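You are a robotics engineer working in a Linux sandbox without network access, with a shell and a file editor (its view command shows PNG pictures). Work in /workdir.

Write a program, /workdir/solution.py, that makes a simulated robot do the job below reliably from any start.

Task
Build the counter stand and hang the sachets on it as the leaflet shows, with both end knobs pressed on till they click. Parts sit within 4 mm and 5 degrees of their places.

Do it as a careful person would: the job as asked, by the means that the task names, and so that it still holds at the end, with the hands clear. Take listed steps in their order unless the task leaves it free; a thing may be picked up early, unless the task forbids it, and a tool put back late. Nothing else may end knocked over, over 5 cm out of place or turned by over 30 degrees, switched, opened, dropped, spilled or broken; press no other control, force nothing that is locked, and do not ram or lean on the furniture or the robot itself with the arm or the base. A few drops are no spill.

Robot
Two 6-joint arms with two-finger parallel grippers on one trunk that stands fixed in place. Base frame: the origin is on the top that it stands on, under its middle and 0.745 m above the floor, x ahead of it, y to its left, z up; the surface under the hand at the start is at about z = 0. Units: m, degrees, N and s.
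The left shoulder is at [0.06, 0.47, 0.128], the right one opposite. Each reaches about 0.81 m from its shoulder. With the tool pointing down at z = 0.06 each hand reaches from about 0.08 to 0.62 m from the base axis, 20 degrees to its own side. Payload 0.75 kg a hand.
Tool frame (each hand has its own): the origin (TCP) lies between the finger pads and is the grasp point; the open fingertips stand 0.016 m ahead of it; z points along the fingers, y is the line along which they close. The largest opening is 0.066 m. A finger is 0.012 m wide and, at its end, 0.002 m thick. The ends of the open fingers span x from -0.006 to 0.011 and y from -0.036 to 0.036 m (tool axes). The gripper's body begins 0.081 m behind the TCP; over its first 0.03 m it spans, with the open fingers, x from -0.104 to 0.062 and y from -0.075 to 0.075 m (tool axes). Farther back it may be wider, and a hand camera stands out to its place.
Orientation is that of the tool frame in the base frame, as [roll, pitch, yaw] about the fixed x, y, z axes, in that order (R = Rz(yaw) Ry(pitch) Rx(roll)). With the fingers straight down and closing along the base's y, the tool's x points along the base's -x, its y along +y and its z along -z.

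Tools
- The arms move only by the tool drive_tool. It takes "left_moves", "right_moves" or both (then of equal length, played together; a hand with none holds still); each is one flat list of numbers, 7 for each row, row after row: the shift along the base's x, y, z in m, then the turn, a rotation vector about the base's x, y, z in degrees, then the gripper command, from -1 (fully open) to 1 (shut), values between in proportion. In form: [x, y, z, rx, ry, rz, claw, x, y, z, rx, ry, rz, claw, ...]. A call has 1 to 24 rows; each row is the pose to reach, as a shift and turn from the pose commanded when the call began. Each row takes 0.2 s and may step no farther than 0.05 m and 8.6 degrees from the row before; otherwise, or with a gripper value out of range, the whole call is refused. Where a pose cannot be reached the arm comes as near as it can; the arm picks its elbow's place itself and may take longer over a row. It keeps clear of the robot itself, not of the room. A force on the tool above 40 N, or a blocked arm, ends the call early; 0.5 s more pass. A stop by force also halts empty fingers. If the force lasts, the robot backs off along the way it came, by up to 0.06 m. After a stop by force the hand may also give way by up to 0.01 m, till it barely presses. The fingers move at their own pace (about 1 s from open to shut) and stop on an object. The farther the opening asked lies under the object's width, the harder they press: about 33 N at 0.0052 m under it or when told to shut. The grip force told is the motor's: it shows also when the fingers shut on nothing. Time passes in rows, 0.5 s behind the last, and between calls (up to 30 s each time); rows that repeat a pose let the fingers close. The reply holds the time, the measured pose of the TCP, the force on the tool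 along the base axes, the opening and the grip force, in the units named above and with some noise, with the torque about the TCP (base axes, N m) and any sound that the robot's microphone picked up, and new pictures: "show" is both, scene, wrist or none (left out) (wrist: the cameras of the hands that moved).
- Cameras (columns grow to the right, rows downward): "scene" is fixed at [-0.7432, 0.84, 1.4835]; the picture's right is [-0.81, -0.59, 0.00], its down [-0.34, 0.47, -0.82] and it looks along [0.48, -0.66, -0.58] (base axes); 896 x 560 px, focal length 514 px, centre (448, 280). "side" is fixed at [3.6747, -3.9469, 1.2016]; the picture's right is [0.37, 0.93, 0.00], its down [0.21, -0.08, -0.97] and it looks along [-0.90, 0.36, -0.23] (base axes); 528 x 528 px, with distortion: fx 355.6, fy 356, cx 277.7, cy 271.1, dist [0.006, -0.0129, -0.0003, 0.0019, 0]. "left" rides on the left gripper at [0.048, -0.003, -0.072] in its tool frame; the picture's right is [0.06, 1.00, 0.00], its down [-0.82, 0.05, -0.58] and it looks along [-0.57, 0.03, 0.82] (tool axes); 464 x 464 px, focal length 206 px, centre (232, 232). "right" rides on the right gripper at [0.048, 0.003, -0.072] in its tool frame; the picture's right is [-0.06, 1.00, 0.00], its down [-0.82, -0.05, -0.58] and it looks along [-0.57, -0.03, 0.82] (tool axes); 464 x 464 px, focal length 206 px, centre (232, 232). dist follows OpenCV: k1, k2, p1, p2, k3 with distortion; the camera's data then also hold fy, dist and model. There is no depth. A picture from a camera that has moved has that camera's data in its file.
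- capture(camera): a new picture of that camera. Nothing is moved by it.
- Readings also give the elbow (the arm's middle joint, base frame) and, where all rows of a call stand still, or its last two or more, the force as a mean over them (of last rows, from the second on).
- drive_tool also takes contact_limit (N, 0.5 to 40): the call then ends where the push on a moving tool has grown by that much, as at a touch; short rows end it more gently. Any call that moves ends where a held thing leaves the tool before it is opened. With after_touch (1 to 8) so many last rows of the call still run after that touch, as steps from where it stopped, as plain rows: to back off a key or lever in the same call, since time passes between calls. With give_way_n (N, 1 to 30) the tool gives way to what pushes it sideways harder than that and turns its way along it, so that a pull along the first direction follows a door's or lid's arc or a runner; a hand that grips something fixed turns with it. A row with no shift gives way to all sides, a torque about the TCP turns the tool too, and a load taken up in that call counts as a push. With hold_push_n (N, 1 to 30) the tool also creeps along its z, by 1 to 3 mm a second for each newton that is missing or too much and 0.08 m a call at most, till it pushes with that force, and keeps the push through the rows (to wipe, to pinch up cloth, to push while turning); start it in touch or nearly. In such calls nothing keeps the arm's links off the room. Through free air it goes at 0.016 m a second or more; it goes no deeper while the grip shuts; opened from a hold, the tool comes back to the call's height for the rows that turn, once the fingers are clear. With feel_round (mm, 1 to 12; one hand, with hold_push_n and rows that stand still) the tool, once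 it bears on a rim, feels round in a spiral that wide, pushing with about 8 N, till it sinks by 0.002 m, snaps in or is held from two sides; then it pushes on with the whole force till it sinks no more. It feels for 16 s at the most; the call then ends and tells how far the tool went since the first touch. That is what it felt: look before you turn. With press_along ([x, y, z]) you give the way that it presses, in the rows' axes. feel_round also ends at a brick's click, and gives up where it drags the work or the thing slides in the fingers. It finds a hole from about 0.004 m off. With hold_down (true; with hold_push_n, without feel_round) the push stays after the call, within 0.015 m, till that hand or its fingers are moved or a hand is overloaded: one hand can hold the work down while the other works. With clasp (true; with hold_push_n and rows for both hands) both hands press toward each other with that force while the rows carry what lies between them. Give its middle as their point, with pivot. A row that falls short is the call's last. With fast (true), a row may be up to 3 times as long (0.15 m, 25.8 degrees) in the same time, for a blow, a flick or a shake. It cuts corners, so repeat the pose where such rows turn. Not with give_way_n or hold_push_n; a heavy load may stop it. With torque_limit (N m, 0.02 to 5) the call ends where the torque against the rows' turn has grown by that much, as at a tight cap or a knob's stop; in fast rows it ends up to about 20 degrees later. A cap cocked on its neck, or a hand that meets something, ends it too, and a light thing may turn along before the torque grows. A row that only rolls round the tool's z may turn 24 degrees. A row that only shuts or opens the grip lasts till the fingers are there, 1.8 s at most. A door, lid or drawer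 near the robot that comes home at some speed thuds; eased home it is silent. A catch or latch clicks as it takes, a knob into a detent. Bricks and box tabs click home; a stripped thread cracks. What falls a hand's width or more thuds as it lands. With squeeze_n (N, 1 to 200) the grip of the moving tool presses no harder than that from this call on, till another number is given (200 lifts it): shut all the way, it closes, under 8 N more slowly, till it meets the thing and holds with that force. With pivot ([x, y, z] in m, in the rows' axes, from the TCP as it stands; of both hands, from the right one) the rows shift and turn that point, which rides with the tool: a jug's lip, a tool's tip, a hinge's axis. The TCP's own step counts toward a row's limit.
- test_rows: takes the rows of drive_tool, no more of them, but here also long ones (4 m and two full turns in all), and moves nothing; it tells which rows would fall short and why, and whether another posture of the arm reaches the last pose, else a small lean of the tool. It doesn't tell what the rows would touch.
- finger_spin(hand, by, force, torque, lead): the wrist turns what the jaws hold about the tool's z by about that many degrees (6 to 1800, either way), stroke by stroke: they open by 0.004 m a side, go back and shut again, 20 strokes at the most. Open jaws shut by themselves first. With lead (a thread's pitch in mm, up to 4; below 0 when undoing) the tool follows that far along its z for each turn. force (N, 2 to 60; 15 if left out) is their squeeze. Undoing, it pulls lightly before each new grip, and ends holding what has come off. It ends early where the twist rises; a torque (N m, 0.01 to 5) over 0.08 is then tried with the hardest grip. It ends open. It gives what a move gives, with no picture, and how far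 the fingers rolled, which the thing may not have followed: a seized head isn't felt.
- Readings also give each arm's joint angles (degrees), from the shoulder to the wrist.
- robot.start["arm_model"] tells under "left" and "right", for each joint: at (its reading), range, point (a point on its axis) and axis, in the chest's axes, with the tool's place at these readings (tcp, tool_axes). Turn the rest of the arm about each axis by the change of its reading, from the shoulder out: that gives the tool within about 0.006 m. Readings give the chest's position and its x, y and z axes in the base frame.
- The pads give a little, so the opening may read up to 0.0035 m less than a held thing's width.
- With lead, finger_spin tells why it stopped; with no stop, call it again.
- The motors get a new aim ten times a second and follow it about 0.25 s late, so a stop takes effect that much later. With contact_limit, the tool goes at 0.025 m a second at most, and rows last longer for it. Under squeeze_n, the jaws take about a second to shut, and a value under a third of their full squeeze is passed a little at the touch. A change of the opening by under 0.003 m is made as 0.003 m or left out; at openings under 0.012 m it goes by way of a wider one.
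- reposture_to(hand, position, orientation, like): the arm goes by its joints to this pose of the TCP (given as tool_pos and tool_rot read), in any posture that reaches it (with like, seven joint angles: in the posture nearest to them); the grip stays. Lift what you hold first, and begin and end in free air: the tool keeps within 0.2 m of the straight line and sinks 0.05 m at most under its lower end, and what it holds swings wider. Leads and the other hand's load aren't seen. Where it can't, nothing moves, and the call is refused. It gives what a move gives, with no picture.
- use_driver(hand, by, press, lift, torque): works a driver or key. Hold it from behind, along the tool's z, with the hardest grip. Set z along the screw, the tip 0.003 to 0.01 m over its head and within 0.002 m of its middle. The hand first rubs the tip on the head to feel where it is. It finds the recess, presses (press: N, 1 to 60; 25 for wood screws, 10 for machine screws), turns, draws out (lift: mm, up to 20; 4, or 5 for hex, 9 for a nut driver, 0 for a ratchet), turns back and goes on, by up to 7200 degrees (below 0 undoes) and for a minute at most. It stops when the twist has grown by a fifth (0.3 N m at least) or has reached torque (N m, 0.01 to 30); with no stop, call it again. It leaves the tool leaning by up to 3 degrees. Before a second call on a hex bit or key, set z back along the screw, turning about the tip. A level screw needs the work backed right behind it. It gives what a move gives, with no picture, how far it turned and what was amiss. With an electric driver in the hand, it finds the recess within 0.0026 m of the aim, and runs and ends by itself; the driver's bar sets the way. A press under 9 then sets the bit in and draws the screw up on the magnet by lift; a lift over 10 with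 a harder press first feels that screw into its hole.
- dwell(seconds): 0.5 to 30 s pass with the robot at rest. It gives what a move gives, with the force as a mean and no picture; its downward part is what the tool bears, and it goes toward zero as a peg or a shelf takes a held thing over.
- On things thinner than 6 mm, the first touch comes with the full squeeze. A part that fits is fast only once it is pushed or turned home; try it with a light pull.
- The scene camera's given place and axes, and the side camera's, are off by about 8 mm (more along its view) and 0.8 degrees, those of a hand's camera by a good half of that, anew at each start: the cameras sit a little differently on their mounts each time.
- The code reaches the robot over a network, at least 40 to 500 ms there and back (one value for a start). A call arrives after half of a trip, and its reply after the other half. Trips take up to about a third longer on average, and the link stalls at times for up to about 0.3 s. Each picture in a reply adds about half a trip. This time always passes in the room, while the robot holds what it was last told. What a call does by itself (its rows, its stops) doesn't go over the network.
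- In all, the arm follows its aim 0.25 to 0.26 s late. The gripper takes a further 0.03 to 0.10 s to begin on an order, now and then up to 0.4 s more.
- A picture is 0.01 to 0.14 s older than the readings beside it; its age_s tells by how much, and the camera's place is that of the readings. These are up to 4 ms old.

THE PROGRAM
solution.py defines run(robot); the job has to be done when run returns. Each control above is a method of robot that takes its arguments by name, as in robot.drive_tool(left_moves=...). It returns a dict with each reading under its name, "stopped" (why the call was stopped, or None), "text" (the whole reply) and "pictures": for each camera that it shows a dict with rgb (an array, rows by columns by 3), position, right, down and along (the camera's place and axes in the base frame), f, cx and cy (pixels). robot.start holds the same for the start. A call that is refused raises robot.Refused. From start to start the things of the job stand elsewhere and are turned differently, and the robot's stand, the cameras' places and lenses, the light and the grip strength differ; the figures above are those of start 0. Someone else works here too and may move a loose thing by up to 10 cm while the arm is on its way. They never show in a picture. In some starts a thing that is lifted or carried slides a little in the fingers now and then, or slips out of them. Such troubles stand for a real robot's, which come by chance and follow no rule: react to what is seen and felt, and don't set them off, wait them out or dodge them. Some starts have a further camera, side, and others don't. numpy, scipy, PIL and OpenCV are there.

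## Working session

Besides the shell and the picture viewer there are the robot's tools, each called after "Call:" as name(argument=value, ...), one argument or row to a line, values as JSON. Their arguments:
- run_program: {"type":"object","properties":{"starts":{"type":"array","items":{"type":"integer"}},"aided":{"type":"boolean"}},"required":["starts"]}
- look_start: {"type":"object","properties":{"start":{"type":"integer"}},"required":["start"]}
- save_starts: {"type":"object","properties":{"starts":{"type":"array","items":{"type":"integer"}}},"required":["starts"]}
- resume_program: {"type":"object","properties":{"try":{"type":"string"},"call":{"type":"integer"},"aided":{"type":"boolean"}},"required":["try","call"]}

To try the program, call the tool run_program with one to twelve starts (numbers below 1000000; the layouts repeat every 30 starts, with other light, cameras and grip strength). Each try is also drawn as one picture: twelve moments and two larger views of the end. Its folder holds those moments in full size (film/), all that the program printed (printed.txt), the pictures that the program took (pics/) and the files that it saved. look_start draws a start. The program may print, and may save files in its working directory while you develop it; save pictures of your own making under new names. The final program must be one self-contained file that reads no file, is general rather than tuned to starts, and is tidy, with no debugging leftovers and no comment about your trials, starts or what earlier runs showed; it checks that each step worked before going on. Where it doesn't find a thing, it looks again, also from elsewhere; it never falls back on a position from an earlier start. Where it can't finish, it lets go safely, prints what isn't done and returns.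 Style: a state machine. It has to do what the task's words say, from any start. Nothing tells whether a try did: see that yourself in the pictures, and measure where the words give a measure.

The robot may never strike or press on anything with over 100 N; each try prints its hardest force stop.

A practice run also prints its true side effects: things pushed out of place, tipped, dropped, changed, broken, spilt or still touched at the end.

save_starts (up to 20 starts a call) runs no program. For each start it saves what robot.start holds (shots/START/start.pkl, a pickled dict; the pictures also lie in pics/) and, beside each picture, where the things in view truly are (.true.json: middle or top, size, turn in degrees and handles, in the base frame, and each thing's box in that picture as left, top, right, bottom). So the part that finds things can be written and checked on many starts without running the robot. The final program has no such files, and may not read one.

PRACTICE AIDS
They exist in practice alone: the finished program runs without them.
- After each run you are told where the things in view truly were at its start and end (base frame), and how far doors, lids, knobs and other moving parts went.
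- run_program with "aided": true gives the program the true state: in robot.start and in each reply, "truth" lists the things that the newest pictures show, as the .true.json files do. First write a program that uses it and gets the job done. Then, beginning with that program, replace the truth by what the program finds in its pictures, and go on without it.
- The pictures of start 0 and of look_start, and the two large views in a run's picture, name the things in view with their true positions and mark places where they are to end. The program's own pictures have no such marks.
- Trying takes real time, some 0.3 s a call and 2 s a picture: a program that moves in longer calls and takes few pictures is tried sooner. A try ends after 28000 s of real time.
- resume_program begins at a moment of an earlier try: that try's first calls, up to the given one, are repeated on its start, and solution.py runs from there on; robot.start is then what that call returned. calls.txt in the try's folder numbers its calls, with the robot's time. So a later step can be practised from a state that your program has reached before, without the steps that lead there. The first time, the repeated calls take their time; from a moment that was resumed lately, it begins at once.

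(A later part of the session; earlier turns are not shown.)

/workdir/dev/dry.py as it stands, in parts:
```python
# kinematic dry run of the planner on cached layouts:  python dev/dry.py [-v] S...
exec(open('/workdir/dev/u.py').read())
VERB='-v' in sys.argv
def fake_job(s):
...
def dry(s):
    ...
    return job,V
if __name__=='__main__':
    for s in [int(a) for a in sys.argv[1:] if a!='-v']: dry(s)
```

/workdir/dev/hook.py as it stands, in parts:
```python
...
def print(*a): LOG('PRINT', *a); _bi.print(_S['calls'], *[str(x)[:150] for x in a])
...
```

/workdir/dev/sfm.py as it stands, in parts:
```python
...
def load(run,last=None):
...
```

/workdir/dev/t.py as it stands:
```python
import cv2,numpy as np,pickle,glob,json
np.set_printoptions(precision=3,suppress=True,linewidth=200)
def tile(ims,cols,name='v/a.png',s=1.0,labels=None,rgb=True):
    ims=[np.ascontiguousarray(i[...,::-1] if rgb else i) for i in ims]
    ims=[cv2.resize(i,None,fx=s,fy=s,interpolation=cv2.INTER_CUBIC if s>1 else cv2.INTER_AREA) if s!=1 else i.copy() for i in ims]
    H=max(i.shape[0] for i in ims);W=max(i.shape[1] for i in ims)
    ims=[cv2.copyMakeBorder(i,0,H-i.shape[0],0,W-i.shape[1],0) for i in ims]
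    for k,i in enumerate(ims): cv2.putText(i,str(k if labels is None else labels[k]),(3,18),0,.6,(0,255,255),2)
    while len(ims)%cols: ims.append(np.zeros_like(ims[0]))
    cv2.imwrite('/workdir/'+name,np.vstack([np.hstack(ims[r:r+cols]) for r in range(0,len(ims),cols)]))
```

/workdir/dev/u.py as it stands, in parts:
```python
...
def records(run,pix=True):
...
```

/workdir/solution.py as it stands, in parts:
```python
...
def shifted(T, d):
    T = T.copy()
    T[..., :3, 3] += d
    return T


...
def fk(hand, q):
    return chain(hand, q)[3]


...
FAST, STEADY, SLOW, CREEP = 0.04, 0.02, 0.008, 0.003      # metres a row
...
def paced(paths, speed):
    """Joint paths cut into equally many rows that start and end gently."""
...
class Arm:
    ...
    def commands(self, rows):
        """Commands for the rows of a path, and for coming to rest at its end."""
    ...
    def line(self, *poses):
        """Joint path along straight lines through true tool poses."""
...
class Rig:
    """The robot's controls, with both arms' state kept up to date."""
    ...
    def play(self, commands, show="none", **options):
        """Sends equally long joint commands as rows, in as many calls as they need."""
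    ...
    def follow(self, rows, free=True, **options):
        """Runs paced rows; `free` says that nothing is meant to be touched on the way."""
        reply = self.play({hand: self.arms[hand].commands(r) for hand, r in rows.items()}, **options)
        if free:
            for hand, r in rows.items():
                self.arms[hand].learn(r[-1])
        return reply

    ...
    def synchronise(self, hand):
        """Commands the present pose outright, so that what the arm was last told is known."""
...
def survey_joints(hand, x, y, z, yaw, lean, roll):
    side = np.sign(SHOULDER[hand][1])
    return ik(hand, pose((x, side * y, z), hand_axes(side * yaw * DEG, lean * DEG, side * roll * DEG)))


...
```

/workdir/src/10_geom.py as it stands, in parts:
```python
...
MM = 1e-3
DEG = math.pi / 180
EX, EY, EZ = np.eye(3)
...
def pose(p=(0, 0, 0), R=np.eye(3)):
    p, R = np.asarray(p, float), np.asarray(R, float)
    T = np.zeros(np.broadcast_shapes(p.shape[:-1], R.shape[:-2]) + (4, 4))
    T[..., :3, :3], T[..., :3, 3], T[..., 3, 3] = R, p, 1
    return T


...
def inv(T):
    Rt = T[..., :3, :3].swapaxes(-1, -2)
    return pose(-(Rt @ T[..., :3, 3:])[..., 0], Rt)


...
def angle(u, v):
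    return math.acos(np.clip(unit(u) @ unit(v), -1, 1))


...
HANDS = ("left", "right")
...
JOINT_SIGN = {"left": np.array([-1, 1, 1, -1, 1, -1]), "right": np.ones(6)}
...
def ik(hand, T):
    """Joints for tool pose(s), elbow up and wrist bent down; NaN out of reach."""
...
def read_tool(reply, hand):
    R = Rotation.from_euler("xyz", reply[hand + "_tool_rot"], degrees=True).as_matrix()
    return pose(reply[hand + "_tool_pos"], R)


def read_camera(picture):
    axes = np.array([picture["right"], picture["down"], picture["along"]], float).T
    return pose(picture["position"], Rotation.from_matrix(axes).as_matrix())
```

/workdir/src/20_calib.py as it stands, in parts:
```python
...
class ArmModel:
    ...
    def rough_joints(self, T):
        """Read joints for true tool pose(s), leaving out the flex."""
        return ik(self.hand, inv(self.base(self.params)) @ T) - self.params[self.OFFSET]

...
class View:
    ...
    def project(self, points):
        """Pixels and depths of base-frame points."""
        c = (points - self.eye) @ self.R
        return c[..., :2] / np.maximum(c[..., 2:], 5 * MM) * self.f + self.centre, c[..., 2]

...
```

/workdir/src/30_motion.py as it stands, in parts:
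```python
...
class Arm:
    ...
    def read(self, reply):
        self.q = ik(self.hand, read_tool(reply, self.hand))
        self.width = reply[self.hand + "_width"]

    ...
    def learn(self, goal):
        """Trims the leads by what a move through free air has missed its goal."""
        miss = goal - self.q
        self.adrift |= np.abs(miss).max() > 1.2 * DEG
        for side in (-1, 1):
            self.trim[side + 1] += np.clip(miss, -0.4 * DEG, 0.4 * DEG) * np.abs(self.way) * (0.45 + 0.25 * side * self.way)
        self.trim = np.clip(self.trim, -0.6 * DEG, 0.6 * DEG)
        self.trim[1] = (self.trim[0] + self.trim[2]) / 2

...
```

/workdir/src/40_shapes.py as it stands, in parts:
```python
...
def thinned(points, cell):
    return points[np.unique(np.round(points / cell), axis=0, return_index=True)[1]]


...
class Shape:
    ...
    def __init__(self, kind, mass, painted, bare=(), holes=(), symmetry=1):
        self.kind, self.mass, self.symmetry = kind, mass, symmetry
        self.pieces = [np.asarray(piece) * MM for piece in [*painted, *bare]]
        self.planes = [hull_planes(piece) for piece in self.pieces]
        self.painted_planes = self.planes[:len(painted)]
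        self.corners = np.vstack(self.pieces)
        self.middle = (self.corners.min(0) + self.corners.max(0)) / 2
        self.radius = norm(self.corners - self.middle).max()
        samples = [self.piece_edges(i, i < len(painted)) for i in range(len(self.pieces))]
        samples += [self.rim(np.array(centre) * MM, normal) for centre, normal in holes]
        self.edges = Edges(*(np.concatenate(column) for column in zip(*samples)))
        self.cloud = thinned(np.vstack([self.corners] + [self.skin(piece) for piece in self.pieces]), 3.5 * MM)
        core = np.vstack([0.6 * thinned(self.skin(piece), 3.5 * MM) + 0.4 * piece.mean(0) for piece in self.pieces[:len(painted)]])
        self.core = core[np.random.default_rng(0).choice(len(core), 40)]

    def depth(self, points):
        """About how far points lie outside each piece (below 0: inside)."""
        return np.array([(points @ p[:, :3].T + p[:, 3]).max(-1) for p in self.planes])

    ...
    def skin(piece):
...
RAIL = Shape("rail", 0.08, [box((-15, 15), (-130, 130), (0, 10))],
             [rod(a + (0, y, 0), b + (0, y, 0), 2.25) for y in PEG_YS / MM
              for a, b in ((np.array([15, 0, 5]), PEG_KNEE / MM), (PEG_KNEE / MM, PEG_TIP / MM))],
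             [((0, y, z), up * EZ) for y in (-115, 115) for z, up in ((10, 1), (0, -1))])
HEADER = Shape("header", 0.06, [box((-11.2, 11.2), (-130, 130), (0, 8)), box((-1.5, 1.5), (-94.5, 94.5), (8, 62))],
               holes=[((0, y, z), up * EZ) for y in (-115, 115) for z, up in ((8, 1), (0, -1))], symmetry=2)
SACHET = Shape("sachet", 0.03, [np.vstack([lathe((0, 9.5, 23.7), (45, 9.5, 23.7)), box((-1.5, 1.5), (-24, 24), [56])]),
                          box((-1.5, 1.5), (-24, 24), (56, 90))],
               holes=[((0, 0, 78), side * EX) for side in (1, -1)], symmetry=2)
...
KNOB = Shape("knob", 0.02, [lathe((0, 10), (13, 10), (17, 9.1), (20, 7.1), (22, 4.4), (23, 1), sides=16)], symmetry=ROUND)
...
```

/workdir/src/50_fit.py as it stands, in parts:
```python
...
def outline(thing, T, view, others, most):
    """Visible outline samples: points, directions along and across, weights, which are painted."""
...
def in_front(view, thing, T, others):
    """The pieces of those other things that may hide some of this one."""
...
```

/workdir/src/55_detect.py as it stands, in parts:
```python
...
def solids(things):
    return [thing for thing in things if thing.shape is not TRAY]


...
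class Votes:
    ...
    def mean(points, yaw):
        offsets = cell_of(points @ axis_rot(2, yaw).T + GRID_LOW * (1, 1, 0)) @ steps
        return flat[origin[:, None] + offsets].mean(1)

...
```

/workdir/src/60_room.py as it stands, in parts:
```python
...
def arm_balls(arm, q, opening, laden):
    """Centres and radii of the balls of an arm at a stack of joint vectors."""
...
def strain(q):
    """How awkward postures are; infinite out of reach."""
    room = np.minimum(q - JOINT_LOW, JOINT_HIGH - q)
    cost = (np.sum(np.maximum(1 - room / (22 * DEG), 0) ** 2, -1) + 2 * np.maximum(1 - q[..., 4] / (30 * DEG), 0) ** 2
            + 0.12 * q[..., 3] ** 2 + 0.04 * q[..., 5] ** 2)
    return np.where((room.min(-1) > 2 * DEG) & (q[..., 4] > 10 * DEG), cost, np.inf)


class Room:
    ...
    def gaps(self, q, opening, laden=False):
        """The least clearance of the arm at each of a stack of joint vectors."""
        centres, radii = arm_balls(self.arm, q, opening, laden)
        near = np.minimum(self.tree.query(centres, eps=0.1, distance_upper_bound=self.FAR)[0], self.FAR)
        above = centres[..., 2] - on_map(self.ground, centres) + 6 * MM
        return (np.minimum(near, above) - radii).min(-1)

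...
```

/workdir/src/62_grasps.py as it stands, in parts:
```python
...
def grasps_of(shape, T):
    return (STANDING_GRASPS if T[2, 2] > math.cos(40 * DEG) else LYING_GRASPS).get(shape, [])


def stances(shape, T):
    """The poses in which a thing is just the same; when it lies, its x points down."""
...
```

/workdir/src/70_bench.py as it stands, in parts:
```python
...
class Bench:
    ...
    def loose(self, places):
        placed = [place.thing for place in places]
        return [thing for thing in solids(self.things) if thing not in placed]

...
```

Call:
run_program(
  starts=[1,9],
)

```text
start 1: the program ran to its end; ended at 93 s after 21 calls; force stops 0; side effects: none; picture: runs/012_start1/film.png
truly, at the start (base frame, m): stand foot middle [0.32, -0.019, 0.016], turned 23.0 degrees; post middle [0.251, 0.177, 0.076], turned 127.0 degrees; post middle [0.287, -0.179, 0.076], turned 162.0 degrees; peg rail middle [0.421, 0.3, 0.015], turned -90.0 degrees; hazelnut sachet middle [0.331, 0.264, 0.053], turned -90.0 degrees; pistachio sachet middle [0.166, -0.205, 0.009], turned -31.0 degrees; chickpea sachet middle [0.299, 0.429, 0.053], turned 81.0 degrees; raisin sachet middle [0.331, -0.418, 0.053], turned -90.0 degrees; post middle [0.243, 0.241, 0.076], turned 175.0 degrees; post middle [0.285, -0.385, 0.076], turned 98.0 degrees; peg rail middle [0.405, -0.282, 0.015], turned -92.0 degrees; raisin sachet middle [0.331, 0.336, 0.053], turned -90.0 degrees; chickpea sachet middle [0.331, -0.346, 0.053], turned -90.0 degrees; pistachio sachet middle [0.235, -0.388, 0.053], turned -121.0 degrees; hazelnut sachet middle [0.299, 0.199, 0.053], turned -98.0 degrees; header sign middle [0.488, -0.31, 0.039], turned -90.0 degrees
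truly, at the end (base frame, m): stand foot middle [0.32, -0.019, 0.016], turned 23.0 degrees; post middle [0.251, 0.177, 0.076], turned 127.0 degrees; post middle [0.287, -0.179, 0.076], turned 162.0 degrees; peg rail middle [0.421, 0.3, 0.015], turned -90.0 degrees; hazelnut sachet middle [0.331, 0.264, 0.053], turned -90.0 degrees; pistachio sachet middle [0.166, -0.205, 0.009], turned -31.0 degrees; chickpea sachet middle [0.299, 0.429, 0.053], turned 81.0 degrees; raisin sachet middle [0.331, -0.418, 0.053], turned -90.0 degrees; post middle [0.243, 0.241, 0.076], turned 175.0 degrees; post middle [0.285, -0.385, 0.076], turned 98.0 degrees; peg rail middle [0.405, -0.282, 0.015], turned -92.0 degrees; raisin sachet middle [0.331, 0.336, 0.053], turned -90.0 degrees; chickpea sachet middle [0.331, -0.346, 0.053], turned -90.0 degrees; pistachio sachet middle [0.235, -0.388, 0.053], turned -121.0 degrees; hazelnut sachet middle [0.299, 0.199, 0.053], turned -98.0 degrees; header sign middle [0.488, -0.31, 0.039], turned -90.0 degrees
21 Trouble: the foot is not where it was

start 9: the program ran to its end; ended at 93 s after 26 calls; force stops 0; side effects: none; picture: runs/012_start9/film.png
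truly, at the start (base frame, m): stand foot middle [0.361, -0.057, 0.016], turned 176.0 degrees; post middle [0.232, 0.12, 0.076], turned -65.0 degrees; post middle [0.204, -0.219, 0.076], turned 90.0 degrees; peg rail middle [0.371, 0.25, 0.015], turned -90.0 degrees; hazelnut sachet middle [0.281, 0.214, 0.053], turned -90.0 degrees; pistachio sachet middle [0.23, -0.29, 0.053], turned 17.0 degrees; chickpea sachet middle [0.281, 0.358, 0.053], turned -90.0 degrees; raisin sachet middle [0.321, -0.474, 0.053], turned -101.0 degrees; post middle [0.23, 0.199, 0.076], turned -50.0 degrees; post middle [0.218, -0.336, 0.076], turned -87.0 degrees; peg rail middle [0.378, -0.347, 0.015], turned -87.0 degrees; raisin sachet middle [0.281, 0.286, 0.053], turned -90.0 degrees; chickpea sachet middle [0.258, -0.402, 0.053], turned -87.0 degrees; pistachio sachet middle [0.283, -0.244, 0.053], turned -87.0 degrees; hazelnut sachet middle [0.229, 0.39, 0.053], turned -176.0 degrees; header sign middle [0.446, -0.343, 0.039], turned -87.0 degrees
truly, at the end (base frame, m): stand foot middle [0.361, -0.057, 0.016], turned 176.0 degrees; post middle [0.232, 0.12, 0.076], turned -65.0 degrees; post middle [0.204, -0.219, 0.076], turned 90.0 degrees; peg rail middle [0.371, 0.25, 0.015], turned -90.0 degrees; hazelnut sachet middle [0.281, 0.214, 0.053], turned -90.0 degrees; pistachio sachet middle [0.23, -0.29, 0.053], turned 17.0 degrees; chickpea sachet middle [0.281, 0.358, 0.053], turned -90.0 degrees; raisin sachet middle [0.321, -0.474, 0.053], turned -101.0 degrees; post middle [0.23, 0.199, 0.076], turned -50.0 degrees; post middle [0.218, -0.336, 0.076], turned -87.0 degrees; peg rail middle [0.378, -0.347, 0.015], turned -87.0 degrees; raisin sachet middle [0.281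, 0.286, 0.053], turned -90.0 degrees; chickpea sachet middle [0.258, -0.402, 0.053], turned -87.0 degrees; pistachio sachet middle [0.283, -0.244, 0.053], turned -87.0 degrees; hazelnut sachet middle [0.229, 0.39, 0.053], turned -176.0 degrees; header sign middle [0.446, -0.343, 0.039], turned -87.0 degrees
26 Trouble: the foot is not where it was
```

```bash
cd /workdir; ls runs/012_start1; for s in 1 9; do grep -v find runs/012_start$s/log.txt | cut -c1-200; done; cat /tmp/d1.txt; head -5 runs/012_start1/calls.txt | cut -c1-150
cat > dev/sh.py <<'E'
# python dev/sh.py RUN CALL... [-z half-size] [-n no overlay]: overlay shots -> v/a.png
exec(open('/workdir/dev/u.py').read())
class _U(pickle.Unpickler):
    def persistent_load(s,p):
        if p[0]=='shape': return globals()[p[1].upper()]
        return globals()[p[1]] if p[0]=='cls' else None
def rundir(r):
    if '_start' not in r: r=r.replace('_','_start')
    return glob.glob('/workdir/runs/*'+r)[-1]
def shot(r,c): return _U(open(f'{rundir(r)}/s/{c}.pkl','rb')).load()
def ckpt(r,c): return _U(open(f'{rundir(r)}/c/{c}.pkl','rb')).load()
def crop(v,things,around,size,px=380,others=None):
    c,z=v.project(np.array(around)); r=min(size*v.f/max(z,.03),232) if size else 232
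    c=np.clip(c,r,463-r); s=px/(2*r); M=np.array([[s,0,px/2-s*c[0]],[0,s,px/2-s*c[1]]])
    im=cv2.warpAffine(np.uint8(255*np.clip(v.rgb*v.gain/255,0,1)**.75),M,(px,px),flags=cv2.INTER_CUBIC)
    for t in things:
        o=outline(t,t.T,v,in_front(v,t,t.T,things if others is None else others),400)
        if o is None: continue
        for p in v.project(o[0])[0]@M[:,:2].T+M[:,2]: cv2.circle(im,tuple(np.int32(np.round(p*8))),5,(0,255,255),-1,cv2.LINE_AA,3)
    return im
if __name__=='__main__' and sys.argv[0].endswith('sh.py'):
    A=sys.argv[1:]; size=None; plain='-n' in A; A=[a for a in A if a!='-n']
    if '-z' in A: i=A.index('-z'); size=float(A[i+1]); del A[i:i+2]
    ims=[];lab=[]
    for a in A:
        if '_' in a: r=a; continue
        D=shot(r,a)
        for v in D['views']: ims.append(crop(v,[] if plain else [t for t in solids(D['things']) if not t.lost],D['target'],size)); lab.append(a+v.hand[0])
    tile(ims,min(4,len(ims)),labels=lab)
E
```

```text
c
calls.txt
err.txt
film
film.png
log.txt
pics
printed.txt
solution.py
0 0 == survey
15 44 == choose
15 44 == clear_way
15 44 == slide
21 93 sight grey foot 0.00 0 0.00 [0.0 0.0 0.0] 0.01
21 93 PRINT Trouble: the foot is not where it was
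21 93 END real 131.63 cpu 46.27
0 0 == survey
15 42 == choose
15 42 == clear_way
15 42 == slide
20 86 sight grey foot 0.79 80 0.67 [-0.6 0.2 0.1] 0.16
22 88 sight grey foot 0.82 77 0.75 [-0.9 2.3 1.5] 0.28
26 93 sight grey foot 0.97 44 0.00 [1.1 -1.8 -1.1] 0.30
26 93 PRINT Trouble: the foot is not where it was
26 93 END real 134.67 cpu 45.68
0 n2 12s cpu1 Ls_>(8,11):0.6 ## the purple sachet cannot be moved out of the foot's way
3 n22 383s cpu20 Ls>(18,21):0.1 Ls_>(11,18):0.5 slide13(0.6 y29) slide31(0.4 y9) Rh>(68,-24):1.5
4 n22 386s cpu21 Ls_>(9,9):0.4 slide31(1.1 y0) Rs_>(11,-8):4.0 Rs_>(8,-9):4.7 Rh>(65,-31):0.6
5 n12 209s cpu15 slide21(1.1 y1) slide31(0.3 y-37) Lp>(12,-15):2.4 ## no way was found to do step 5, chrome post
6 n21 386s cpu24 slide21(2.7 y-73) slide31(0.9 y-86) Rh>(68,-61):1.0 Ls>(8,-17):3.5
7 n18 295s cpu41 Rp_>(10,10):0.4 slide31(0.8 y0) Rh>(68,-31):1.0 Ls>(8,-9):3.3 ## no way was found to do step 7, blue sachet
8 n21 381s cpu21 slide21(0.5 y7) slide31(0.1 y0) Rh>(68,-50):0.7 Ls_>(8,9):3.9 ## no way was found to do step 9, gold knob
9 n20 397s cpu13 slide31(3.4 y-35) Rh>(65,-29):0.9 Ls>(8,-12):3.3
1 2.7 s drive_tool
2 3.6 s reposture_to
3 4.5 s reposture_to
4 7.0 s drive_tool
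5 10.5 s drive_tool
```

```bash
cd /workdir; python - <<'E'
import cv2,glob
exec(open('dev/t.py').read())
F=sorted(glob.glob('runs/012_start1/pics/*.png'))[-1:]+sorted(glob.glob('runs/012_start9/pics/*.png'))[-3:]
print(F); tile([cv2.imread(f) for f in F],4,s=.75,rgb=False)
E
tail -7 runs/012_start9/calls.txt; tail -6 runs/012_start9/err.txt | awk '{print $1,$2,"way",$3+0,$4+0,$5+0,$6+0,$7+0,$8+0,"miss",$9,$10,$11,$12,$13,$14,"mm",$33,$34,$35}'
```

```text
['runs/012_start1/pics/030_left.png', 'runs/012_start9/pics/028_left.png', 'runs/012_start9/pics/031_left.png', 'runs/012_start9/pics/035_right.png']
20 85.7 s capture
21 87.8 s drive_tool
22 87.8 s capture
23 89.9 s drive_tool
24 91.2 s drive_tool
25 92.6 s drive_tool
26 92.7 s capture
17 left way -1 1 -1 1 1 -1 miss 0.164 0.592 -0.523 -0.545 0.447 0.242 mm -0.438 -0.222 4.075
19 right way 1 1 -1 1 -1 -1 miss 0.089 0.098 -0.096 -0.152 0.088 0.235 mm 0.173 -0.141 0.362
21 left way 0 1 1 -1 -1 1 miss -0.080 -0.550 1.149 0.163 -0.789 -0.250 mm 0.877 -0.844 0.146
23 left way -1 1 1 -1 -1 1 miss -0.002 0.239 -0.160 -0.153 0.159 0.236 mm 0.460 0.138 2.020
24 left way 0 1 -1 -1 1 1 miss -0.021 0.194 0.009 -0.179 -0.062 -0.117 mm 0.560 0.238 2.220
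25 left way 0 1 0 -1 -1 -1 miss 0.006 0.212 -0.345 -0.174 0.071 -0.078 mm -0.240 0.838 0.120
```

View /workdir/v/a.png

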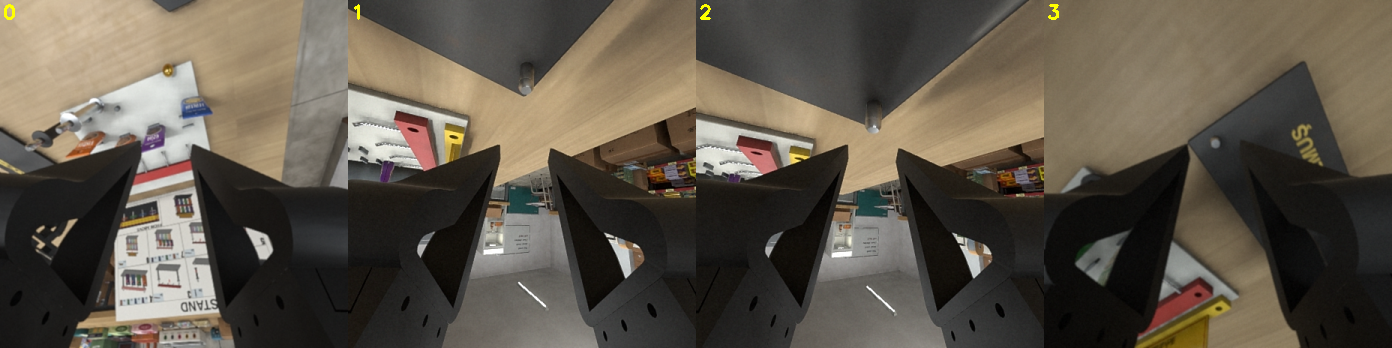

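```bash
cd /workdir; cat > dev/err.py <<'E'
import sys,numpy as np
np.set_printoptions(precision=2,suppress=True,linewidth=220,sign=' ')
for l in open(f'/workdir/runs/{sys.argv[1]}/err.txt'):
    w=l.split(); x=np.array(w[2:],float)
    if w[1][0]==sys.argv[2] and int(sys.argv[3])<=int(w[0])<=int(sys.argv[4]):
        way=x[:6].astype(int); t=np.where(way>0,x[18:24],x[12:18])*np.abs(way)
        print(w[0],''.join('-0+'[k+1] for k in way),x[6:12],'need',(x[6:12]+t)*way,'q',x[24:30].astype(int),x[30:].round(1))
E
python dev/err.py 012_start9 l 0 99;python dev/err.py 012_start9 r 10 99
```

```text
1 ---0+- [-0.08 -0.28 -0.03 -0.13  0.02 -0.2 ] need [ 0.08  0.28  0.03 -0.    0.02  0.2 ] q [-48  -3  82   0 101 -48] [ 1.2 -0.  -1.8]
4 --+--- [-0.08  0.13 -0.33  0.01 -0.   -0.08] need [ 0.08 -0.13 -0.33 -0.01  0.    0.08] q [-68  -6  88   0  88 -88] [ 0.   1.3 -1.1]
5 ++-++- [-0.   -0.11  0.2  -0.26 -0.27  0.1 ] need [-0.02 -0.08 -0.14 -0.26 -0.27 -0.04] q [ -44   16   56    4  110 -122] [ 0.4  0.8  0.3]
6 +-+--- [-0.01  0.14 -0.19 -0.02  0.42  0.07] need [-0.03 -0.21 -0.38  0.07 -0.37 -0.08] q [ -41   15   56  -12   99 -124] [ 0.6 -0.4  0.3]
7 --++++ [-0.06 -0.09  0.21  0.23  0.19 -0.05] need [ 0.12 -0.08 -0.11  0.04  0.08 -0.04] q [ -80  -19  103   29  105 -104] [-0.1 -1.4  0.2]
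8 +++++- [ 0.4  -0.05  0.14 -0.17 -0.51  0.39] need [ 0.36 -0.09 -0.03 -0.2  -0.49 -0.44] q [ -59  -17  103   31  110 -112] [-1.4 -0.2  1.1]
9 +-+--+ [ 0.32 -0.2   0.1  -0.2   0.09  0.29] need [ 0.56  0.11  0.03  0.25 -0.27  0.35] q [ 26 -50 131 -27  63 -29] [ 0.7 -0.3 -0.2]
10 -+-+-+ [ 0.16 -0.05  0.21 -0.03 -0.02  0.03] need [-0.2  -0.17 -0.34 -0.22 -0.22  0.29] q [-48 -25 113 -19  62  36] [-0.3 -0.9  1.1]
11 ++-+++ [-0.42  0.21 -0.26  0.34 -0.26 -0.3 ] need [ 0.08  0.06 -0.02  0.13 -0.5  -0.02] q [-43   9  71  14 105  69] [-0.6  2.8  0. ]
12 +-+--+ [-0.07  0.08  0.1   0.13 -0.15  0.  ] need [ 0.15 -0.07  0.09  0.   -0.02  0.07] q [  9 -32 110  13  93 121] [-0.5 -0.3  0.7]
13 ++--+- [-0.35 -0.3   0.14  0.09  0.12 -0.33] need [-0.17 -0.3  -0.26 -0.05 -0.33 -0.  ] q [ 15  -9  86   0 102 115] [ 1.2  1.9 -0.9]
14 +++-++ [-0.15  0.08 -0.13  0.24  0.19 -0.08] need [-0.22 -0.12 -0.04 -0.26 -0.18 -0.07] q [ 21  -6  90 -28 105 126] [ 0.3  0.1  0.1]
15 +-+-+- [ 0.33 -0.13  0.1  -0.    0.04  0.36] need [ 0.16  0.13  0.1  -0.19 -0.19 -0.45] q [ 46 -23 104 -29 105  99] [ 1.  -0.7  0. ]
17 -+-++- [ 0.16  0.59 -0.52 -0.55  0.45  0.24] need [-0.19  0.42  0.31 -0.43  0.24 -0.58] q [-51  52  41 -11  45  19] [-0.4 -0.2  4.1]
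21 0++--+ [-0.08 -0.55  1.15  0.16 -0.79 -0.25] need [-0.   -0.45  1.14 -0.27  0.57 -0.18] q [-51  53  44 -12  41  20] [ 0.9 -0.8  0.1]
23 -++--+ [-0.    0.24 -0.16 -0.15  0.16  0.24] need [-0.14  0.06  0.11 -0.07 -0.1   0.13] q [-51  54  48 -13  37  21] [ 0.5  0.1  2. ]
24 0+--++ [-0.02  0.19  0.01 -0.18 -0.06 -0.12] need [-0.    0.19  0.01  0.06 -0.04 -0.06] q [-51  54  48 -13  37  21] [ 0.6  0.2  2.2]
25 0+0--- [ 0.01  0.21 -0.34 -0.17  0.07 -0.08] need [ 0.    0.34 -0.    0.18 -0.11 -0.4 ] q [-51  54  48 -13  37  21] [-0.2  0.8  0.1]
10 ++---- [-0.07  0.14 -0.46 -0.19  0.47  0.05] need [ 0.02  0.11  0.46 -0.03 -0.54 -0.13] q [ 48 -25 113  19  62 -36] [-0.7  0.3 -1.5]
11 -+--+- [-0.01 -0.15  0.29  0.07  0.03 -0.06] need [-0.08 -0.09 -0.01 -0.16 -0.09 -0.06] q [ 43   9  71 -14 105 -69] [ 1.   0.7  0.4]
12 --++-- [ 0.07  0.1   0.12 -0.32 -0.46 -0.09] need [-0.16  0.02  0.17 -0.28  0.1   0.01] q [  -9  -32  110  -13   93 -121] [-1.4  1.1  0.6]
13 -+-+++ [-0.02 -0.1  -0.21  0.05  0.44 -0.01] need [-0.11 -0.12  0.26 -0.13  0.26 -0.06] q [ -15   -9   86    0  102 -115] [ 1.3 -0.4 -1.6]
14 -++++- [-0.15  0.04 -0.02  0.12 -0.35  0.14] need [ 0.03 -0.05  0.08 -0.02 -0.26 -0.15] q [ -21   -6   90   28  105 -126] [-1.4  0.8  0.1]
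15 --++-+ [-0.24  0.14 -0.13 -0.14  0.18 -0.25] need [ 0.22 -0.08 -0.04 -0.2  -0.26 -0.28] q [-46 -23 104  29 105 -99] [ 0.6  1.3  0.1]
19 ++-+-- [ 0.09  0.1  -0.1  -0.15  0.09  0.23] need [ 0.07  0.06  0.32 -0.31 -0.3  -0.29] q [ 58  18  95  13  66  85] [ 0.2 -0.1  0.4]
```

```bash
cd /workdir; cat > /tmp/a.py <<'E'
exec(open('dev/u.py').read())
for run in ('010_start0','010_start1','008_start9'):
    L=records(run,False)
    for h in HANDS:
        R=[r for n,k,r in L if n=='drive_tool' and h in (r.get('pictures') or {})]
        M=np.array([inv(read_tool(r,h))@read_camera(r['pictures'][h]) for r in R]); M=pose(M[:,:3,3].mean(0),Rotation.from_matrix(M[:,:3,:3]).mean().as_matrix())
        qc=np.array([ik(h,read_camera(r['pictures'][h])@inv(M)) for r in R])/DEG; qt=np.array([ik(h,read_tool(r,h)) for r in R])/DEG
        qj=np.array([np.array(r[h+'_joint angles'])[[0,1,3,4,5,6]]*JOINT_SIGN[h] for r in R])
        N=[k[h] for n,nn,k in L if n=='note']; G=np.array([x[0] for x in N])/DEG; W=np.array([x[2] for x in N])
        print(run,h[0],'tool',(qt-qc).std(0).round(2),'joint',(qj-qc).mean(0).round(2),(qj-qc).std(0).round(2))
        e=G-qc; c=np.array([np.linalg.lstsq(np.c_[W[:,j],np.ones(len(W))],e[:,j],rcond=None)[0] for j in range(6)])
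        print('    err',e.std(0).round(2),'fric',c[:,0].round(2),'bias',c[:,1].round(2),'rest',(e-W*c[:,0]-c[:,1]).std(0).round(2))
E
python /tmp/a.py; python - <<'E'
import pickle
S=pickle.load(open('/workdir/shots/0/start.pkl','rb')); print({k:S[k] for k in ('left_joint angles','left_elbow','left_tool_rot')}, list(S['pictures']['left']))
E
```

```text
010_start0 l tool [0.07 0.06 0.09 0.08 0.08 0.09] joint [ 0.14  0.03  0.   -0.    0.02  0.19] [0.07 0.06 0.08 0.09 0.09 0.08]
    err [0.22 0.15 0.22 0.23 0.25 0.29] fric [-0.02 -0.1  -0.17 -0.05 -0.19 -0.09] bias [ 0.12 -0.04  0.02  0.05  0.1   0.16] rest [0.21 0.11 0.13 0.22 0.17 0.27]
010_start0 r tool [0.06 0.06 0.08 0.03 0.07 0.06] joint [-0.11 -0.02  0.04  0.05  0.01 -0.15] [0.09 0.07 0.1  0.08 0.1  0.08]
    err [0.14 0.17 0.21 0.15 0.2  0.2 ] fric [ 0.02  0.   -0.   -0.09 -0.16 -0.04] bias [-0.09 -0.05  0.    0.04  0.03 -0.08] rest [0.14 0.17 0.21 0.11 0.12 0.19]
010_start1 l tool [0.09 0.11 0.12 0.05 0.07 0.1 ] joint [-0.12 -0.02  0.02 -0.01  0.   -0.05] [0.12 0.12 0.11 0.08 0.09 0.1 ]
    err [0.11 0.19 0.21 0.14 0.24 0.17] fric [-0.03  0.04  0.06 -0.1  -0.17 -0.08] bias [-0.13 -0.06 -0.06 -0.03  0.05 -0.14] rest [0.11 0.19 0.2  0.1  0.18 0.15]
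010_start1 r tool [0.07 0.08 0.1  0.08 0.07 0.09] joint [ 0.13  0.01 -0.03 -0.01  0.01  0.05] [0.07 0.06 0.08 0.09 0.06 0.06]
    err [0.18 0.11 0.12 0.23 0.13 0.21] fric [-0.07  0.05  0.04 -0.13 -0.08 -0.1 ] bias [ 0.15 -0.01 -0.05 -0.05 -0.02  0.2 ] rest [0.16 0.1  0.12 0.2  0.11 0.19]
008_start9 l tool [0.14 0.07 0.1  0.08 0.1  0.14] joint [-0.01 -0.14  0.2  -0.01  0.03  0.05] [0.16 0.08 0.1  0.09 0.13 0.13]
{'left_joint angles': [32.6, 1.1, 0.0, 91.2, 0.0, 88.5, 32.4], 'left_elbow': [0.115, 0.435, 0.4271], 'left_tool_rot': [179.5, -0.7, 179.8]} ['position', 'right', 'down', 'along', 'f', 'cx', 'cy', 'age_s', 'rgb']Traceback (most recent call last):
  File "/tmp/a.py", line 11, in <module>
    e=G-qc; c=np.array([np.linalg.lstsq(np.c_[W[:,j],np.ones(len(W))],e[:,j],rcond=None)[0] for j in range(6)])
      ~^~~
ValueError: operands could not be broadcast together with shapes (12,6) (13,6) 
```

```bash
cd /workdir; cat > dev/e_fine.py <<'E'
def run(robot):
    import pickle
    rig=Rig(robot); A=rig.arms; L=[]; rng=np.random.default_rng(1)
    for a in A.values(): a.learn=lambda g:None
    rig.follow(paced({h:[a.q,survey_joints(h,.28,.22,.29,0,0,0)] for h,a in A.items()},FAST))
    for h in HANDS: rig.synchronise(h)
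    for P in ((.27,.14,.21,-60,5,0),(.42,.12,.27,-45,30,0)):
        Q={h:survey_joints(h,*P) for h in HANDS}; T0={h:fk(h,Q[h]) for h in HANDS}
        rig.follow(paced({h:[a.q,Q[h]] for h,a in A.items()},FAST)); p=np.zeros(3)
        for k in range(28):
            p=(p+(0,0,-.011)) if k%4==3 else np.r_[rng.normal(size=2)*.0015,rng.normal()*.001]
            rows=paced({h:a.line(a.tool,shifted(T0[h],p)) for h,a in A.items()},CREEP if k%4==3 else SLOW)
            C={h:A[h].commands(r) for h,r in rows.items()}
            if k>=16: C={h:np.vstack([c[:-1],c[-2:-1],c[-2:-1],c[-2:-1],c[-1:]]) for h,c in C.items()}
            r=rig.play(C,show='wrist')
            L.append({h:dict(C=C[h],goal=rows[h][-1],way=a.way,q=a.q,cam=read_camera(r['pictures'][h]),tool=read_tool(r,h),F=r[h+'_contact_force'],M=r[h+'_moment'],J=r[h+'_joint angles']) for h,a in A.items()})
    pickle.dump(L,open('fine.pkl','wb'))
E
{ echo "def LOG(*a): pass"; for f in src/*.py dev/e_fine.py; do cat $f; echo; done; } > solution.py
```

```text
(no output)
```

Call:
run_program(
  starts=[9,14],
)

```text
start 9: the program ran to its end; ended at 118 s after 61 calls; force stops 0; side effects: none; picture: runs/013_start9/film.png
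truly, at the start (base frame, m): stand foot middle [0.361, -0.057, 0.016], turned 176.0 degrees; post middle [0.232, 0.12, 0.076], turned -65.0 degrees; post middle [0.204, -0.219, 0.076], turned 90.0 degrees; peg rail middle [0.371, 0.25, 0.015], turned -90.0 degrees; hazelnut sachet middle [0.281, 0.214, 0.053], turned -90.0 degrees; pistachio sachet middle [0.23, -0.29, 0.053], turned 17.0 degrees; chickpea sachet middle [0.281, 0.358, 0.053], turned -90.0 degrees; raisin sachet middle [0.321, -0.474, 0.053], turned -101.0 degrees; post middle [0.23, 0.199, 0.076], turned -50.0 degrees; post middle [0.218, -0.336, 0.076], turned -87.0 degrees; peg rail middle [0.378, -0.347, 0.015], turned -87.0 degrees; raisin sachet middle [0.281, 0.286, 0.053], turned -90.0 degrees; chickpea sachet middle [0.258, -0.402, 0.053], turned -87.0 degrees; pistachio sachet middle [0.283, -0.244, 0.053], turned -87.0 degrees; hazelnut sachet middle [0.229, 0.39, 0.053], turned -176.0 degrees; header sign middle [0.446, -0.343, 0.039], turned -87.0 degrees
truly, at the end (base frame, m): stand foot middle [0.361, -0.057, 0.016], turned 176.0 degrees; post middle [0.232, 0.12, 0.076], turned -65.0 degrees; post middle [0.204, -0.219, 0.076], turned 90.0 degrees; peg rail middle [0.371, 0.25, 0.015], turned -90.0 degrees; hazelnut sachet middle [0.281, 0.214, 0.053], turned -90.0 degrees; pistachio sachet middle [0.23, -0.29, 0.053], turned 17.0 degrees; chickpea sachet middle [0.281, 0.358, 0.053], turned -90.0 degrees; raisin sachet middle [0.321, -0.474, 0.053], turned -101.0 degrees; post middle [0.23, 0.199, 0.076], turned -50.0 degrees; post middle [0.218, -0.336, 0.076], turned -87.0 degrees; peg rail middle [0.378, -0.347, 0.015], turned -87.0 degrees; raisin sachet middle [0.281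, 0.286, 0.053], turned -90.0 degrees; chickpea sachet middle [0.258, -0.402, 0.053], turned -87.0 degrees; pistachio sachet middle [0.283, -0.244, 0.053], turned -87.0 degrees; hazelnut sachet middle [0.229, 0.39, 0.053], turned -176.0 degrees; header sign middle [0.446, -0.343, 0.039], turned -87.0 degrees

start 14: the program ran to its end; ended at 151 s after 61 calls; force stops 0; side effects: none; picture: runs/013_start14/film.png
truly, at the start (base frame, m): stand foot middle [0.343, -0.077, 0.016], turned -169.0 degrees; post middle [0.246, 0.077, 0.076], turned 39.0 degrees; post middle [0.244, -0.283, 0.076], turned 171.0 degrees; peg rail middle [0.422, 0.211, 0.015], turned 96.0 degrees; hazelnut sachet middle [0.158, 0.141, 0.009], turned -79.0 degrees; pistachio sachet middle [0.222, -0.523, 0.053], turned 135.0 degrees; chickpea sachet middle [0.331, 0.308, 0.053], turned -90.0 degrees; raisin sachet middle [0.316, -0.513, 0.053], turned -93.0 degrees; post middle [0.288, 0.146, 0.076], turned 27.0 degrees; post middle [0.268, -0.364, 0.076], turned -32.0 degrees; peg rail middle [0.411, -0.41, 0.015], turned -93.0 degrees; raisin sachet middle [0.331, 0.236, 0.053], turned -90.0 degrees; chickpea sachet middle [0.32, -0.441, 0.053], turned -93.0 degrees; pistachio sachet middle [0.328, -0.297, 0.053], turned -93.0 degrees; hazelnut sachet middle [0.331, 0.092, 0.053], turned -90.0 degrees; header sign middle [0.478, -0.414, 0.039], turned -93.0 degrees
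truly, at the end (base frame, m): stand foot middle [0.343, -0.077, 0.016], turned -169.0 degrees; post middle [0.246, 0.077, 0.076], turned 39.0 degrees; post middle [0.244, -0.283, 0.076], turned 171.0 degrees; peg rail middle [0.422, 0.211, 0.015], turned 96.0 degrees; hazelnut sachet middle [0.158, 0.141, 0.009], turned -79.0 degrees; pistachio sachet middle [0.222, -0.523, 0.053], turned 135.0 degrees; chickpea sachet middle [0.331, 0.308, 0.053], turned -90.0 degrees; raisin sachet middle [0.316, -0.513, 0.053], turned -93.0 degrees; post middle [0.288, 0.146, 0.076], turned 27.0 degrees; post middle [0.268, -0.364, 0.076], turned -32.0 degrees; peg rail middle [0.411, -0.41, 0.015], turned -93.0 degrees; raisin sachet middle [0.331, 0.236, 0.053], turned -90.0 degrees; chickpea sachet middle [0.32, -0.441, 0.053], turned -93.0 degrees; pistachio sachet middle [0.328, -0.297, 0.053], turned -93.0 degrees; hazelnut sachet middle [0.331, 0.092, 0.053], turned -90.0 degrees; header sign middle [0.478, -0.414, 0.039], turned -93.0 degrees
```

```bash
cd /workdir; cat > /tmp/f.py <<'E'
exec(open('dev/u.py').read())
np.set_printoptions(precision=2,sign=' ')
for run in sorted(glob.glob('runs/013*')):
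    L=pickle.load(open(run+'/fine.pkl','rb'))
    for h in HANDS:
        R=[l[h] for l in L]; M=np.array([inv(r['tool'])@r['cam'] for r in R]); M=pose(M[:,:3,3].mean(0),Rotation.from_matrix(M[:,:3,:3]).mean().as_matrix())
        q=np.array([ik(h,r['cam']@inv(M)) for r in R]); G=np.array([r['goal'] for r in R]); W=np.array([r['way'] for r in R]); e=(G-q)/DEG
        for sl in (slice(1,28),slice(29,56)):
            dq=(q[sl]-q[sl.start-1:sl.stop-1])/DEG; o=[]
            for j in range(6):
                o.append(' '.join('%5.2f/%.2f'%(e[sl,j][m].mean(),e[sl,j][m].std()) if m.any() else '    -     ' for m in (W[sl,j]<0,W[sl,j]>0)))
            d=(fk(h,q[sl])-fk(h,G[sl]))[:,:3,3]/MM
            print(run[-2:],h[0],' | '.join(o),'mm',d.mean(0),d.std(0))
        if h=='left' and run.endswith('9'):
            for k in range(1,14): print(''.join('-0+'[x+1] for x in W[k]),'asked',(G[k]-q[k-1])/DEG,'did',(q[k]-q[k-1])/DEG,'noise',(R[k]['q']-q[k])/DEG)
E
python /tmp/f.py
```

```text
14 l  0.04/0.11  0.02/0.07 | -0.09/0.08  0.05/0.08 |  0.02/0.13 -0.05/0.15 |  0.02/0.08 -0.06/0.08 |  0.14/0.13  0.03/0.11 |  0.01/0.15 -0.05/0.10 mm [ 0.02 -0.27 -0.1 ] [ 0.49  0.46  0.59]
14 l  0.04/0.06 -0.03/0.07 | -0.01/0.10  0.10/0.08 |  0.06/0.15 -0.07/0.15 |  0.07/0.10 -0.05/0.15 |  0.20/0.15  0.06/0.16 |  0.10/0.10 -0.04/0.11 mm [ 0.11 -0.24  0.46] [ 0.62  0.62  1.03]
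14 r  0.04/0.08  0.04/0.06 | -0.14/0.08  0.08/0.08 |  0.06/0.14  0.00/0.18 |  0.01/0.04 -0.02/0.04 |  0.00/0.12  0.02/0.11 |  0.01/0.10  0.08/0.10 mm [ 0.35 -0.    0.22] [ 0.49  0.73  0.59]
14 r -0.00/0.09 -0.07/0.07 | -0.05/0.05  0.09/0.10 |  0.05/0.12 -0.10/0.18 |  0.10/0.16 -0.01/0.11 |  0.14/0.18  0.03/0.14 | -0.01/0.17 -0.08/0.17 mm [-0.01  0.2  -0.04] [ 0.78  0.72  1.06]
t9 l  0.07/0.07  0.04/0.10 |  0.03/0.12  0.07/0.06 | -0.01/0.17 -0.07/0.13 |  0.08/0.04 -0.02/0.07 |  0.04/0.12 -0.05/0.14 |  0.17/0.09  0.09/0.15 mm [-0.41  0.01  0.09] [ 0.49  0.75  0.46]
t9 l  0.03/0.07  0.03/0.08 | -0.05/0.13 -0.03/0.11 |  0.14/0.19  0.03/0.22 | -0.03/0.12  0.03/0.17 |  0.21/0.13  0.00/0.13 | -0.00/0.11  0.04/0.12 mm [ 0.27 -0.59  0.3 ] [ 0.71  0.6   0.74]
--0++- asked [-0.39 -0.09  0.06  0.05  0.2  -0.34] did [-0.51 -0.02 -0.06  0.11  0.15 -0.51] noise [ 0.04 -0.02  0.1  -0.06 -0.08  0.09]
++-0++ asked [ 0.23  0.13 -0.11 -0.07  0.08  0.28] did [ 0.19  0.04  0.04 -0.01  0.18  0.13] noise [ 0.01  0.09 -0.13 -0.04  0.08  0.02]
0++0-+ asked [ 0.04  0.24  1.77 -0.06 -2.17  0.16] did [-0.03  0.13  1.89 -0.02 -2.36  0.04] noise [-0.06  0.03 -0.02 -0.04 -0.02 -0.01]
++-0++ asked [ 0.16  0.22 -2.4  -0.05  2.36  0.2 ] did [ 0.06  0.1  -2.28 -0.02  2.25  0.02] noise [ 0.    0.1  -0.07 -0.02 -0.01 -0.02]
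--+0-0 asked [-0.12  0.02  0.21 -0.01 -0.11 -0.04] did [-0.05 -0.02  0.03 -0.07 -0.13 -0.03] noise [-0.02  0.05 -0.   -0.05 -0.1  -0.04]
++-+++ asked [ 0.21  0.2  -0.05  0.04  0.1   0.28] did [ 0.36  0.14 -0.03  0.06  0.27  0.27] noise [-0.    0.04 -0.01 -0.02 -0.06 -0.06]
-++0-+ asked [-0.15  0.21  1.9  -0.03 -2.24  0.01] did [-0.21  0.24  1.96  0.04 -2.21  0.04] noise [-0.04  0.04 -0.03  0.04 -0.03 -0.05]
----+- asked [-0.24 -0.33 -1.85 -0.04  2.06 -0.35] did [-0.35 -0.11 -2.26 -0.12  2.37 -0.39] noise [-0.03  0.01  0.11 -0.01 -0.14  0.02]
+-++-+ asked [ 0.4  -0.52  0.59  0.05 -0.19  0.34] did [ 0.43 -0.61  0.78 -0.03 -0.2   0.27] noise [ 0.03  0.04 -0.07 -0.01  0.05  0.04]
-+-+-- asked [-0.89  0.5  -0.47  0.16 -0.12 -0.8 ] did [-0.98  0.44 -0.29  0.23 -0.27 -0.88] noise [-0.05 -0.01  0.01  0.03  0.03 -0.07]
+++--+ asked [ 0.09  0.21  1.75 -0.08 -1.92  0.08] did [ 0.17 -0.    2.01 -0.22 -2.03  0.22] noise [-0.04 -0.02  0.03  0.03 -0.06 -0.07]
+--+++ asked [ 0.62 -0.1  -2.06  0.07  2.21  0.57] did [ 0.51 -0.26 -1.86  0.23  2.14  0.46] noise [ 0.02  0.05 -0.04 -0.05  0.02  0.01]
++--++ asked [ 0.43  0.88 -0.99 -0.18  0.14  0.44] did [ 0.26  0.74 -0.97 -0.21  0.35  0.19] noise [-0.01  0.   -0.   -0.05  0.02 -0.02]
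t9 r -0.01/0.09 -0.05/0.09 | -0.00/0.16  0.01/0.10 | -0.09/0.21  0.01/0.20 |  0.13/0.06  0.01/0.10 |  0.11/0.13  0.07/0.15 |  0.03/0.17 -0.11/0.14 mm [-0.02  0.18 -0.14] [ 0.65  0.75  0.55]
t9 r -0.03/0.10 -0.05/0.06 | -0.04/0.14  0.02/0.15 |  0.01/0.24  0.04/0.17 |  0.09/0.10  0.04/0.19 |  0.12/0.18 -0.01/0.17 | -0.05/0.19 -0.09/0.09 mm [ 0.12  0.21  0.18] [ 0.81  0.58  0.58]
```

```bash
cd /workdir; python - <<'E'
s=open('src/30_motion.py').read()
s=s.replace('''        for side in (-1, 1):
            self.trim[side + 1] += np.clip(miss, -0.4 * DEG, 0.4 * DEG) * np.abs(self.way) * (0.45 + 0.25 * side * self.way)
''','''        lesson = 0.8 * np.clip(miss, -0.6 * DEG, 0.6 * DEG) - 0.6 * np.clip(miss, -0.2 * DEG, 0.2 * DEG)
        for side in (-1, 1):
            self.trim[side + 1] += lesson * np.abs(self.way) * (0.7 + 0.3 * side * self.way)
''')
s=s.replace("np.abs(miss).max() > 1.2 * DEG","np.abs(miss).max() > 1.5 * DEG")
open('src/30_motion.py','w').write(s)
s=open('src/40_shapes.py').read()
a=s.index("        core = np.vstack([0.6"); b=s.index("    def depth(")
s=s[:a]+'''        skins = [(thinned(self.skin(piece), 3.5 * MM), piece.mean(0)) for piece in self.pieces[:len(painted)]]
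        core = np.vstack([skin - np.clip(0.4 * (skin - middle), -8 * MM, 8 * MM) for skin, middle in skins])
        self.core = core[np.random.default_rng(0).choice(len(core), 40 if self.radius < 0.1 else 240)]

'''+s[b:]
open('src/40_shapes.py','w').write(s)
E
cat > dev/why.py <<'E'
def why(job,thing,T=None,grasps=None,shifts=(0,.025,.055),top=3):
    T=thing.T if T is None else T; grasps=grasps or grasps_of(thing.shape,thing.T)
    for h in HANDS:
        room=job.bench.room(h,without=[thing]); rows=[]
        for g in grasps:
            for S in stances(thing.shape,T):
                q=room.arm.model.rough_joints(np.array([shifted(S@g.G,z*EZ) for z in shifts])); st=strain(q).max()
                if st<np.inf:
                    c,r=arm_balls(room.arm,q,g.opening,False); d,i=room.tree.query(c); d=d-r; k=np.unravel_index(d.argmin(),d.shape)
                    rows.append((-round(d.min()/MM,1),round(st,1),'lean',round(angle(g.G[:3,2],-EZ)/DEG),'gap',round(room.gaps(q,g.opening).min()/MM,1),'ball',int(k[1]),'step',int(k[0]),(room.tree.data[i[k]]/MM).astype(int).tolist()))
        print(' ',thing,h,(thing.middle/MM).astype(int),len(rows)); [print('    ',*r) for r in sorted(rows)[:top]]
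E
cat > /tmp/a.py <<'E'
__name__='x'; exec(open('dev/dry.py').read()); exec(open('dev/why.py').read())
job,V=fake_job(9); t=[t for t in job.bench.things if t.shape is HEADER][0]; job.bench.things=[x for x in job.bench.things if x.shape is not RAIL]; why(job,t,top=10)
job,V=fake_job(0); t=[t for t in job.bench.things if t.colour=='purple' and not t.upright][0]; why(job,t)
for s,sh in ((7,SACHET),(8,KNOB)):
    job,V=dry(s)
    for t in job.bench.loose(job.places):
        if t.shape is sh: why(job,t)
E
python /tmp/a.py
```

```text
  yellow header left [ 444 -342   40] 0
  yellow header right [ 444 -342   40] 16
     -107.6 0.1 lean 0 gap 42.0 ball 67 step 0 [325, -450, 95]
     -107.6 0.1 lean 0 gap 42.0 ball 67 step 0 [325, -450, 95]
     -103.1 0.1 lean 0 gap 42.0 ball 54 step 0 [325, -450, 95]
     -103.1 0.1 lean 0 gap 42.0 ball 54 step 0 [325, -450, 95]
     -101.6 0.2 lean 15 gap 41.0 ball 61 step 0 [283, -265, 94]
     -98.3 0.1 lean 15 gap 41.0 ball 60 step 0 [283, -265, 94]
     -89.9 0.2 lean 28 gap 40.0 ball 61 step 0 [283, -265, 94]
     -88.0 0.1 lean 15 gap 41.0 ball 67 step 0 [325, -450, 95]
     -87.2 0.1 lean 28 gap 40.0 ball 60 step 0 [283, -265, 94]
     -79.2 0.1 lean 15 gap 41.0 ball 72 step 0 [416, -540, 66]
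  purple sachet left [ 207 -185   10] 4
     0.6 0.6 lean 60 gap -0.6 ball 18 step 0 [173, -219, 47]
     0.6 0.6 lean 60 gap -0.6 ball 47 step 0 [173, -219, 47]
     2.2 0.6 lean 45 gap -10.5 ball 18 step 0 [167, -217, 38]
  purple sachet right [ 207 -185   10] 8
     -5.9 0.1 lean 90 gap 4.3 ball 18 step 0 [182, -227, 59]
     -5.9 0.1 lean 90 gap 4.3 ball 47 step 0 [182, -227, 59]
     -1.2 0.1 lean 75 gap 1.2 ball 18 step 0 [177, -221, 53]
7 n18 295s cpu25 Rp_>(10,10):0.4 slide31(0.8 y0) Rh>(68,-31):1.0 Ls>(8,-9):3.3 ## no way was found to do step 7, blue sachet
  blue sachet left [211 495   8] 8
     -22.8 0.2 lean 90 gap 7.9 ball 38 step 0 [160, 467, 12]
     -22.7 0.4 lean 90 gap 7.9 ball 60 step 1 [119, 461, 133]
     -12.4 0.5 lean 75 gap 8.2 ball 61 step 1 [119, 476, 126]
  blue sachet right [211 495   8] 0
8 n21 381s cpu21 slide21(0.5 y7) slide31(0.1 y0) Rh>(68,-50):0.7 Ls_>(8,9):3.9 ## no way was found to do step 9, gold knob
  gold knob left [ 200 -440    8] 0
  gold knob right [ 200 -440    8] 0
```

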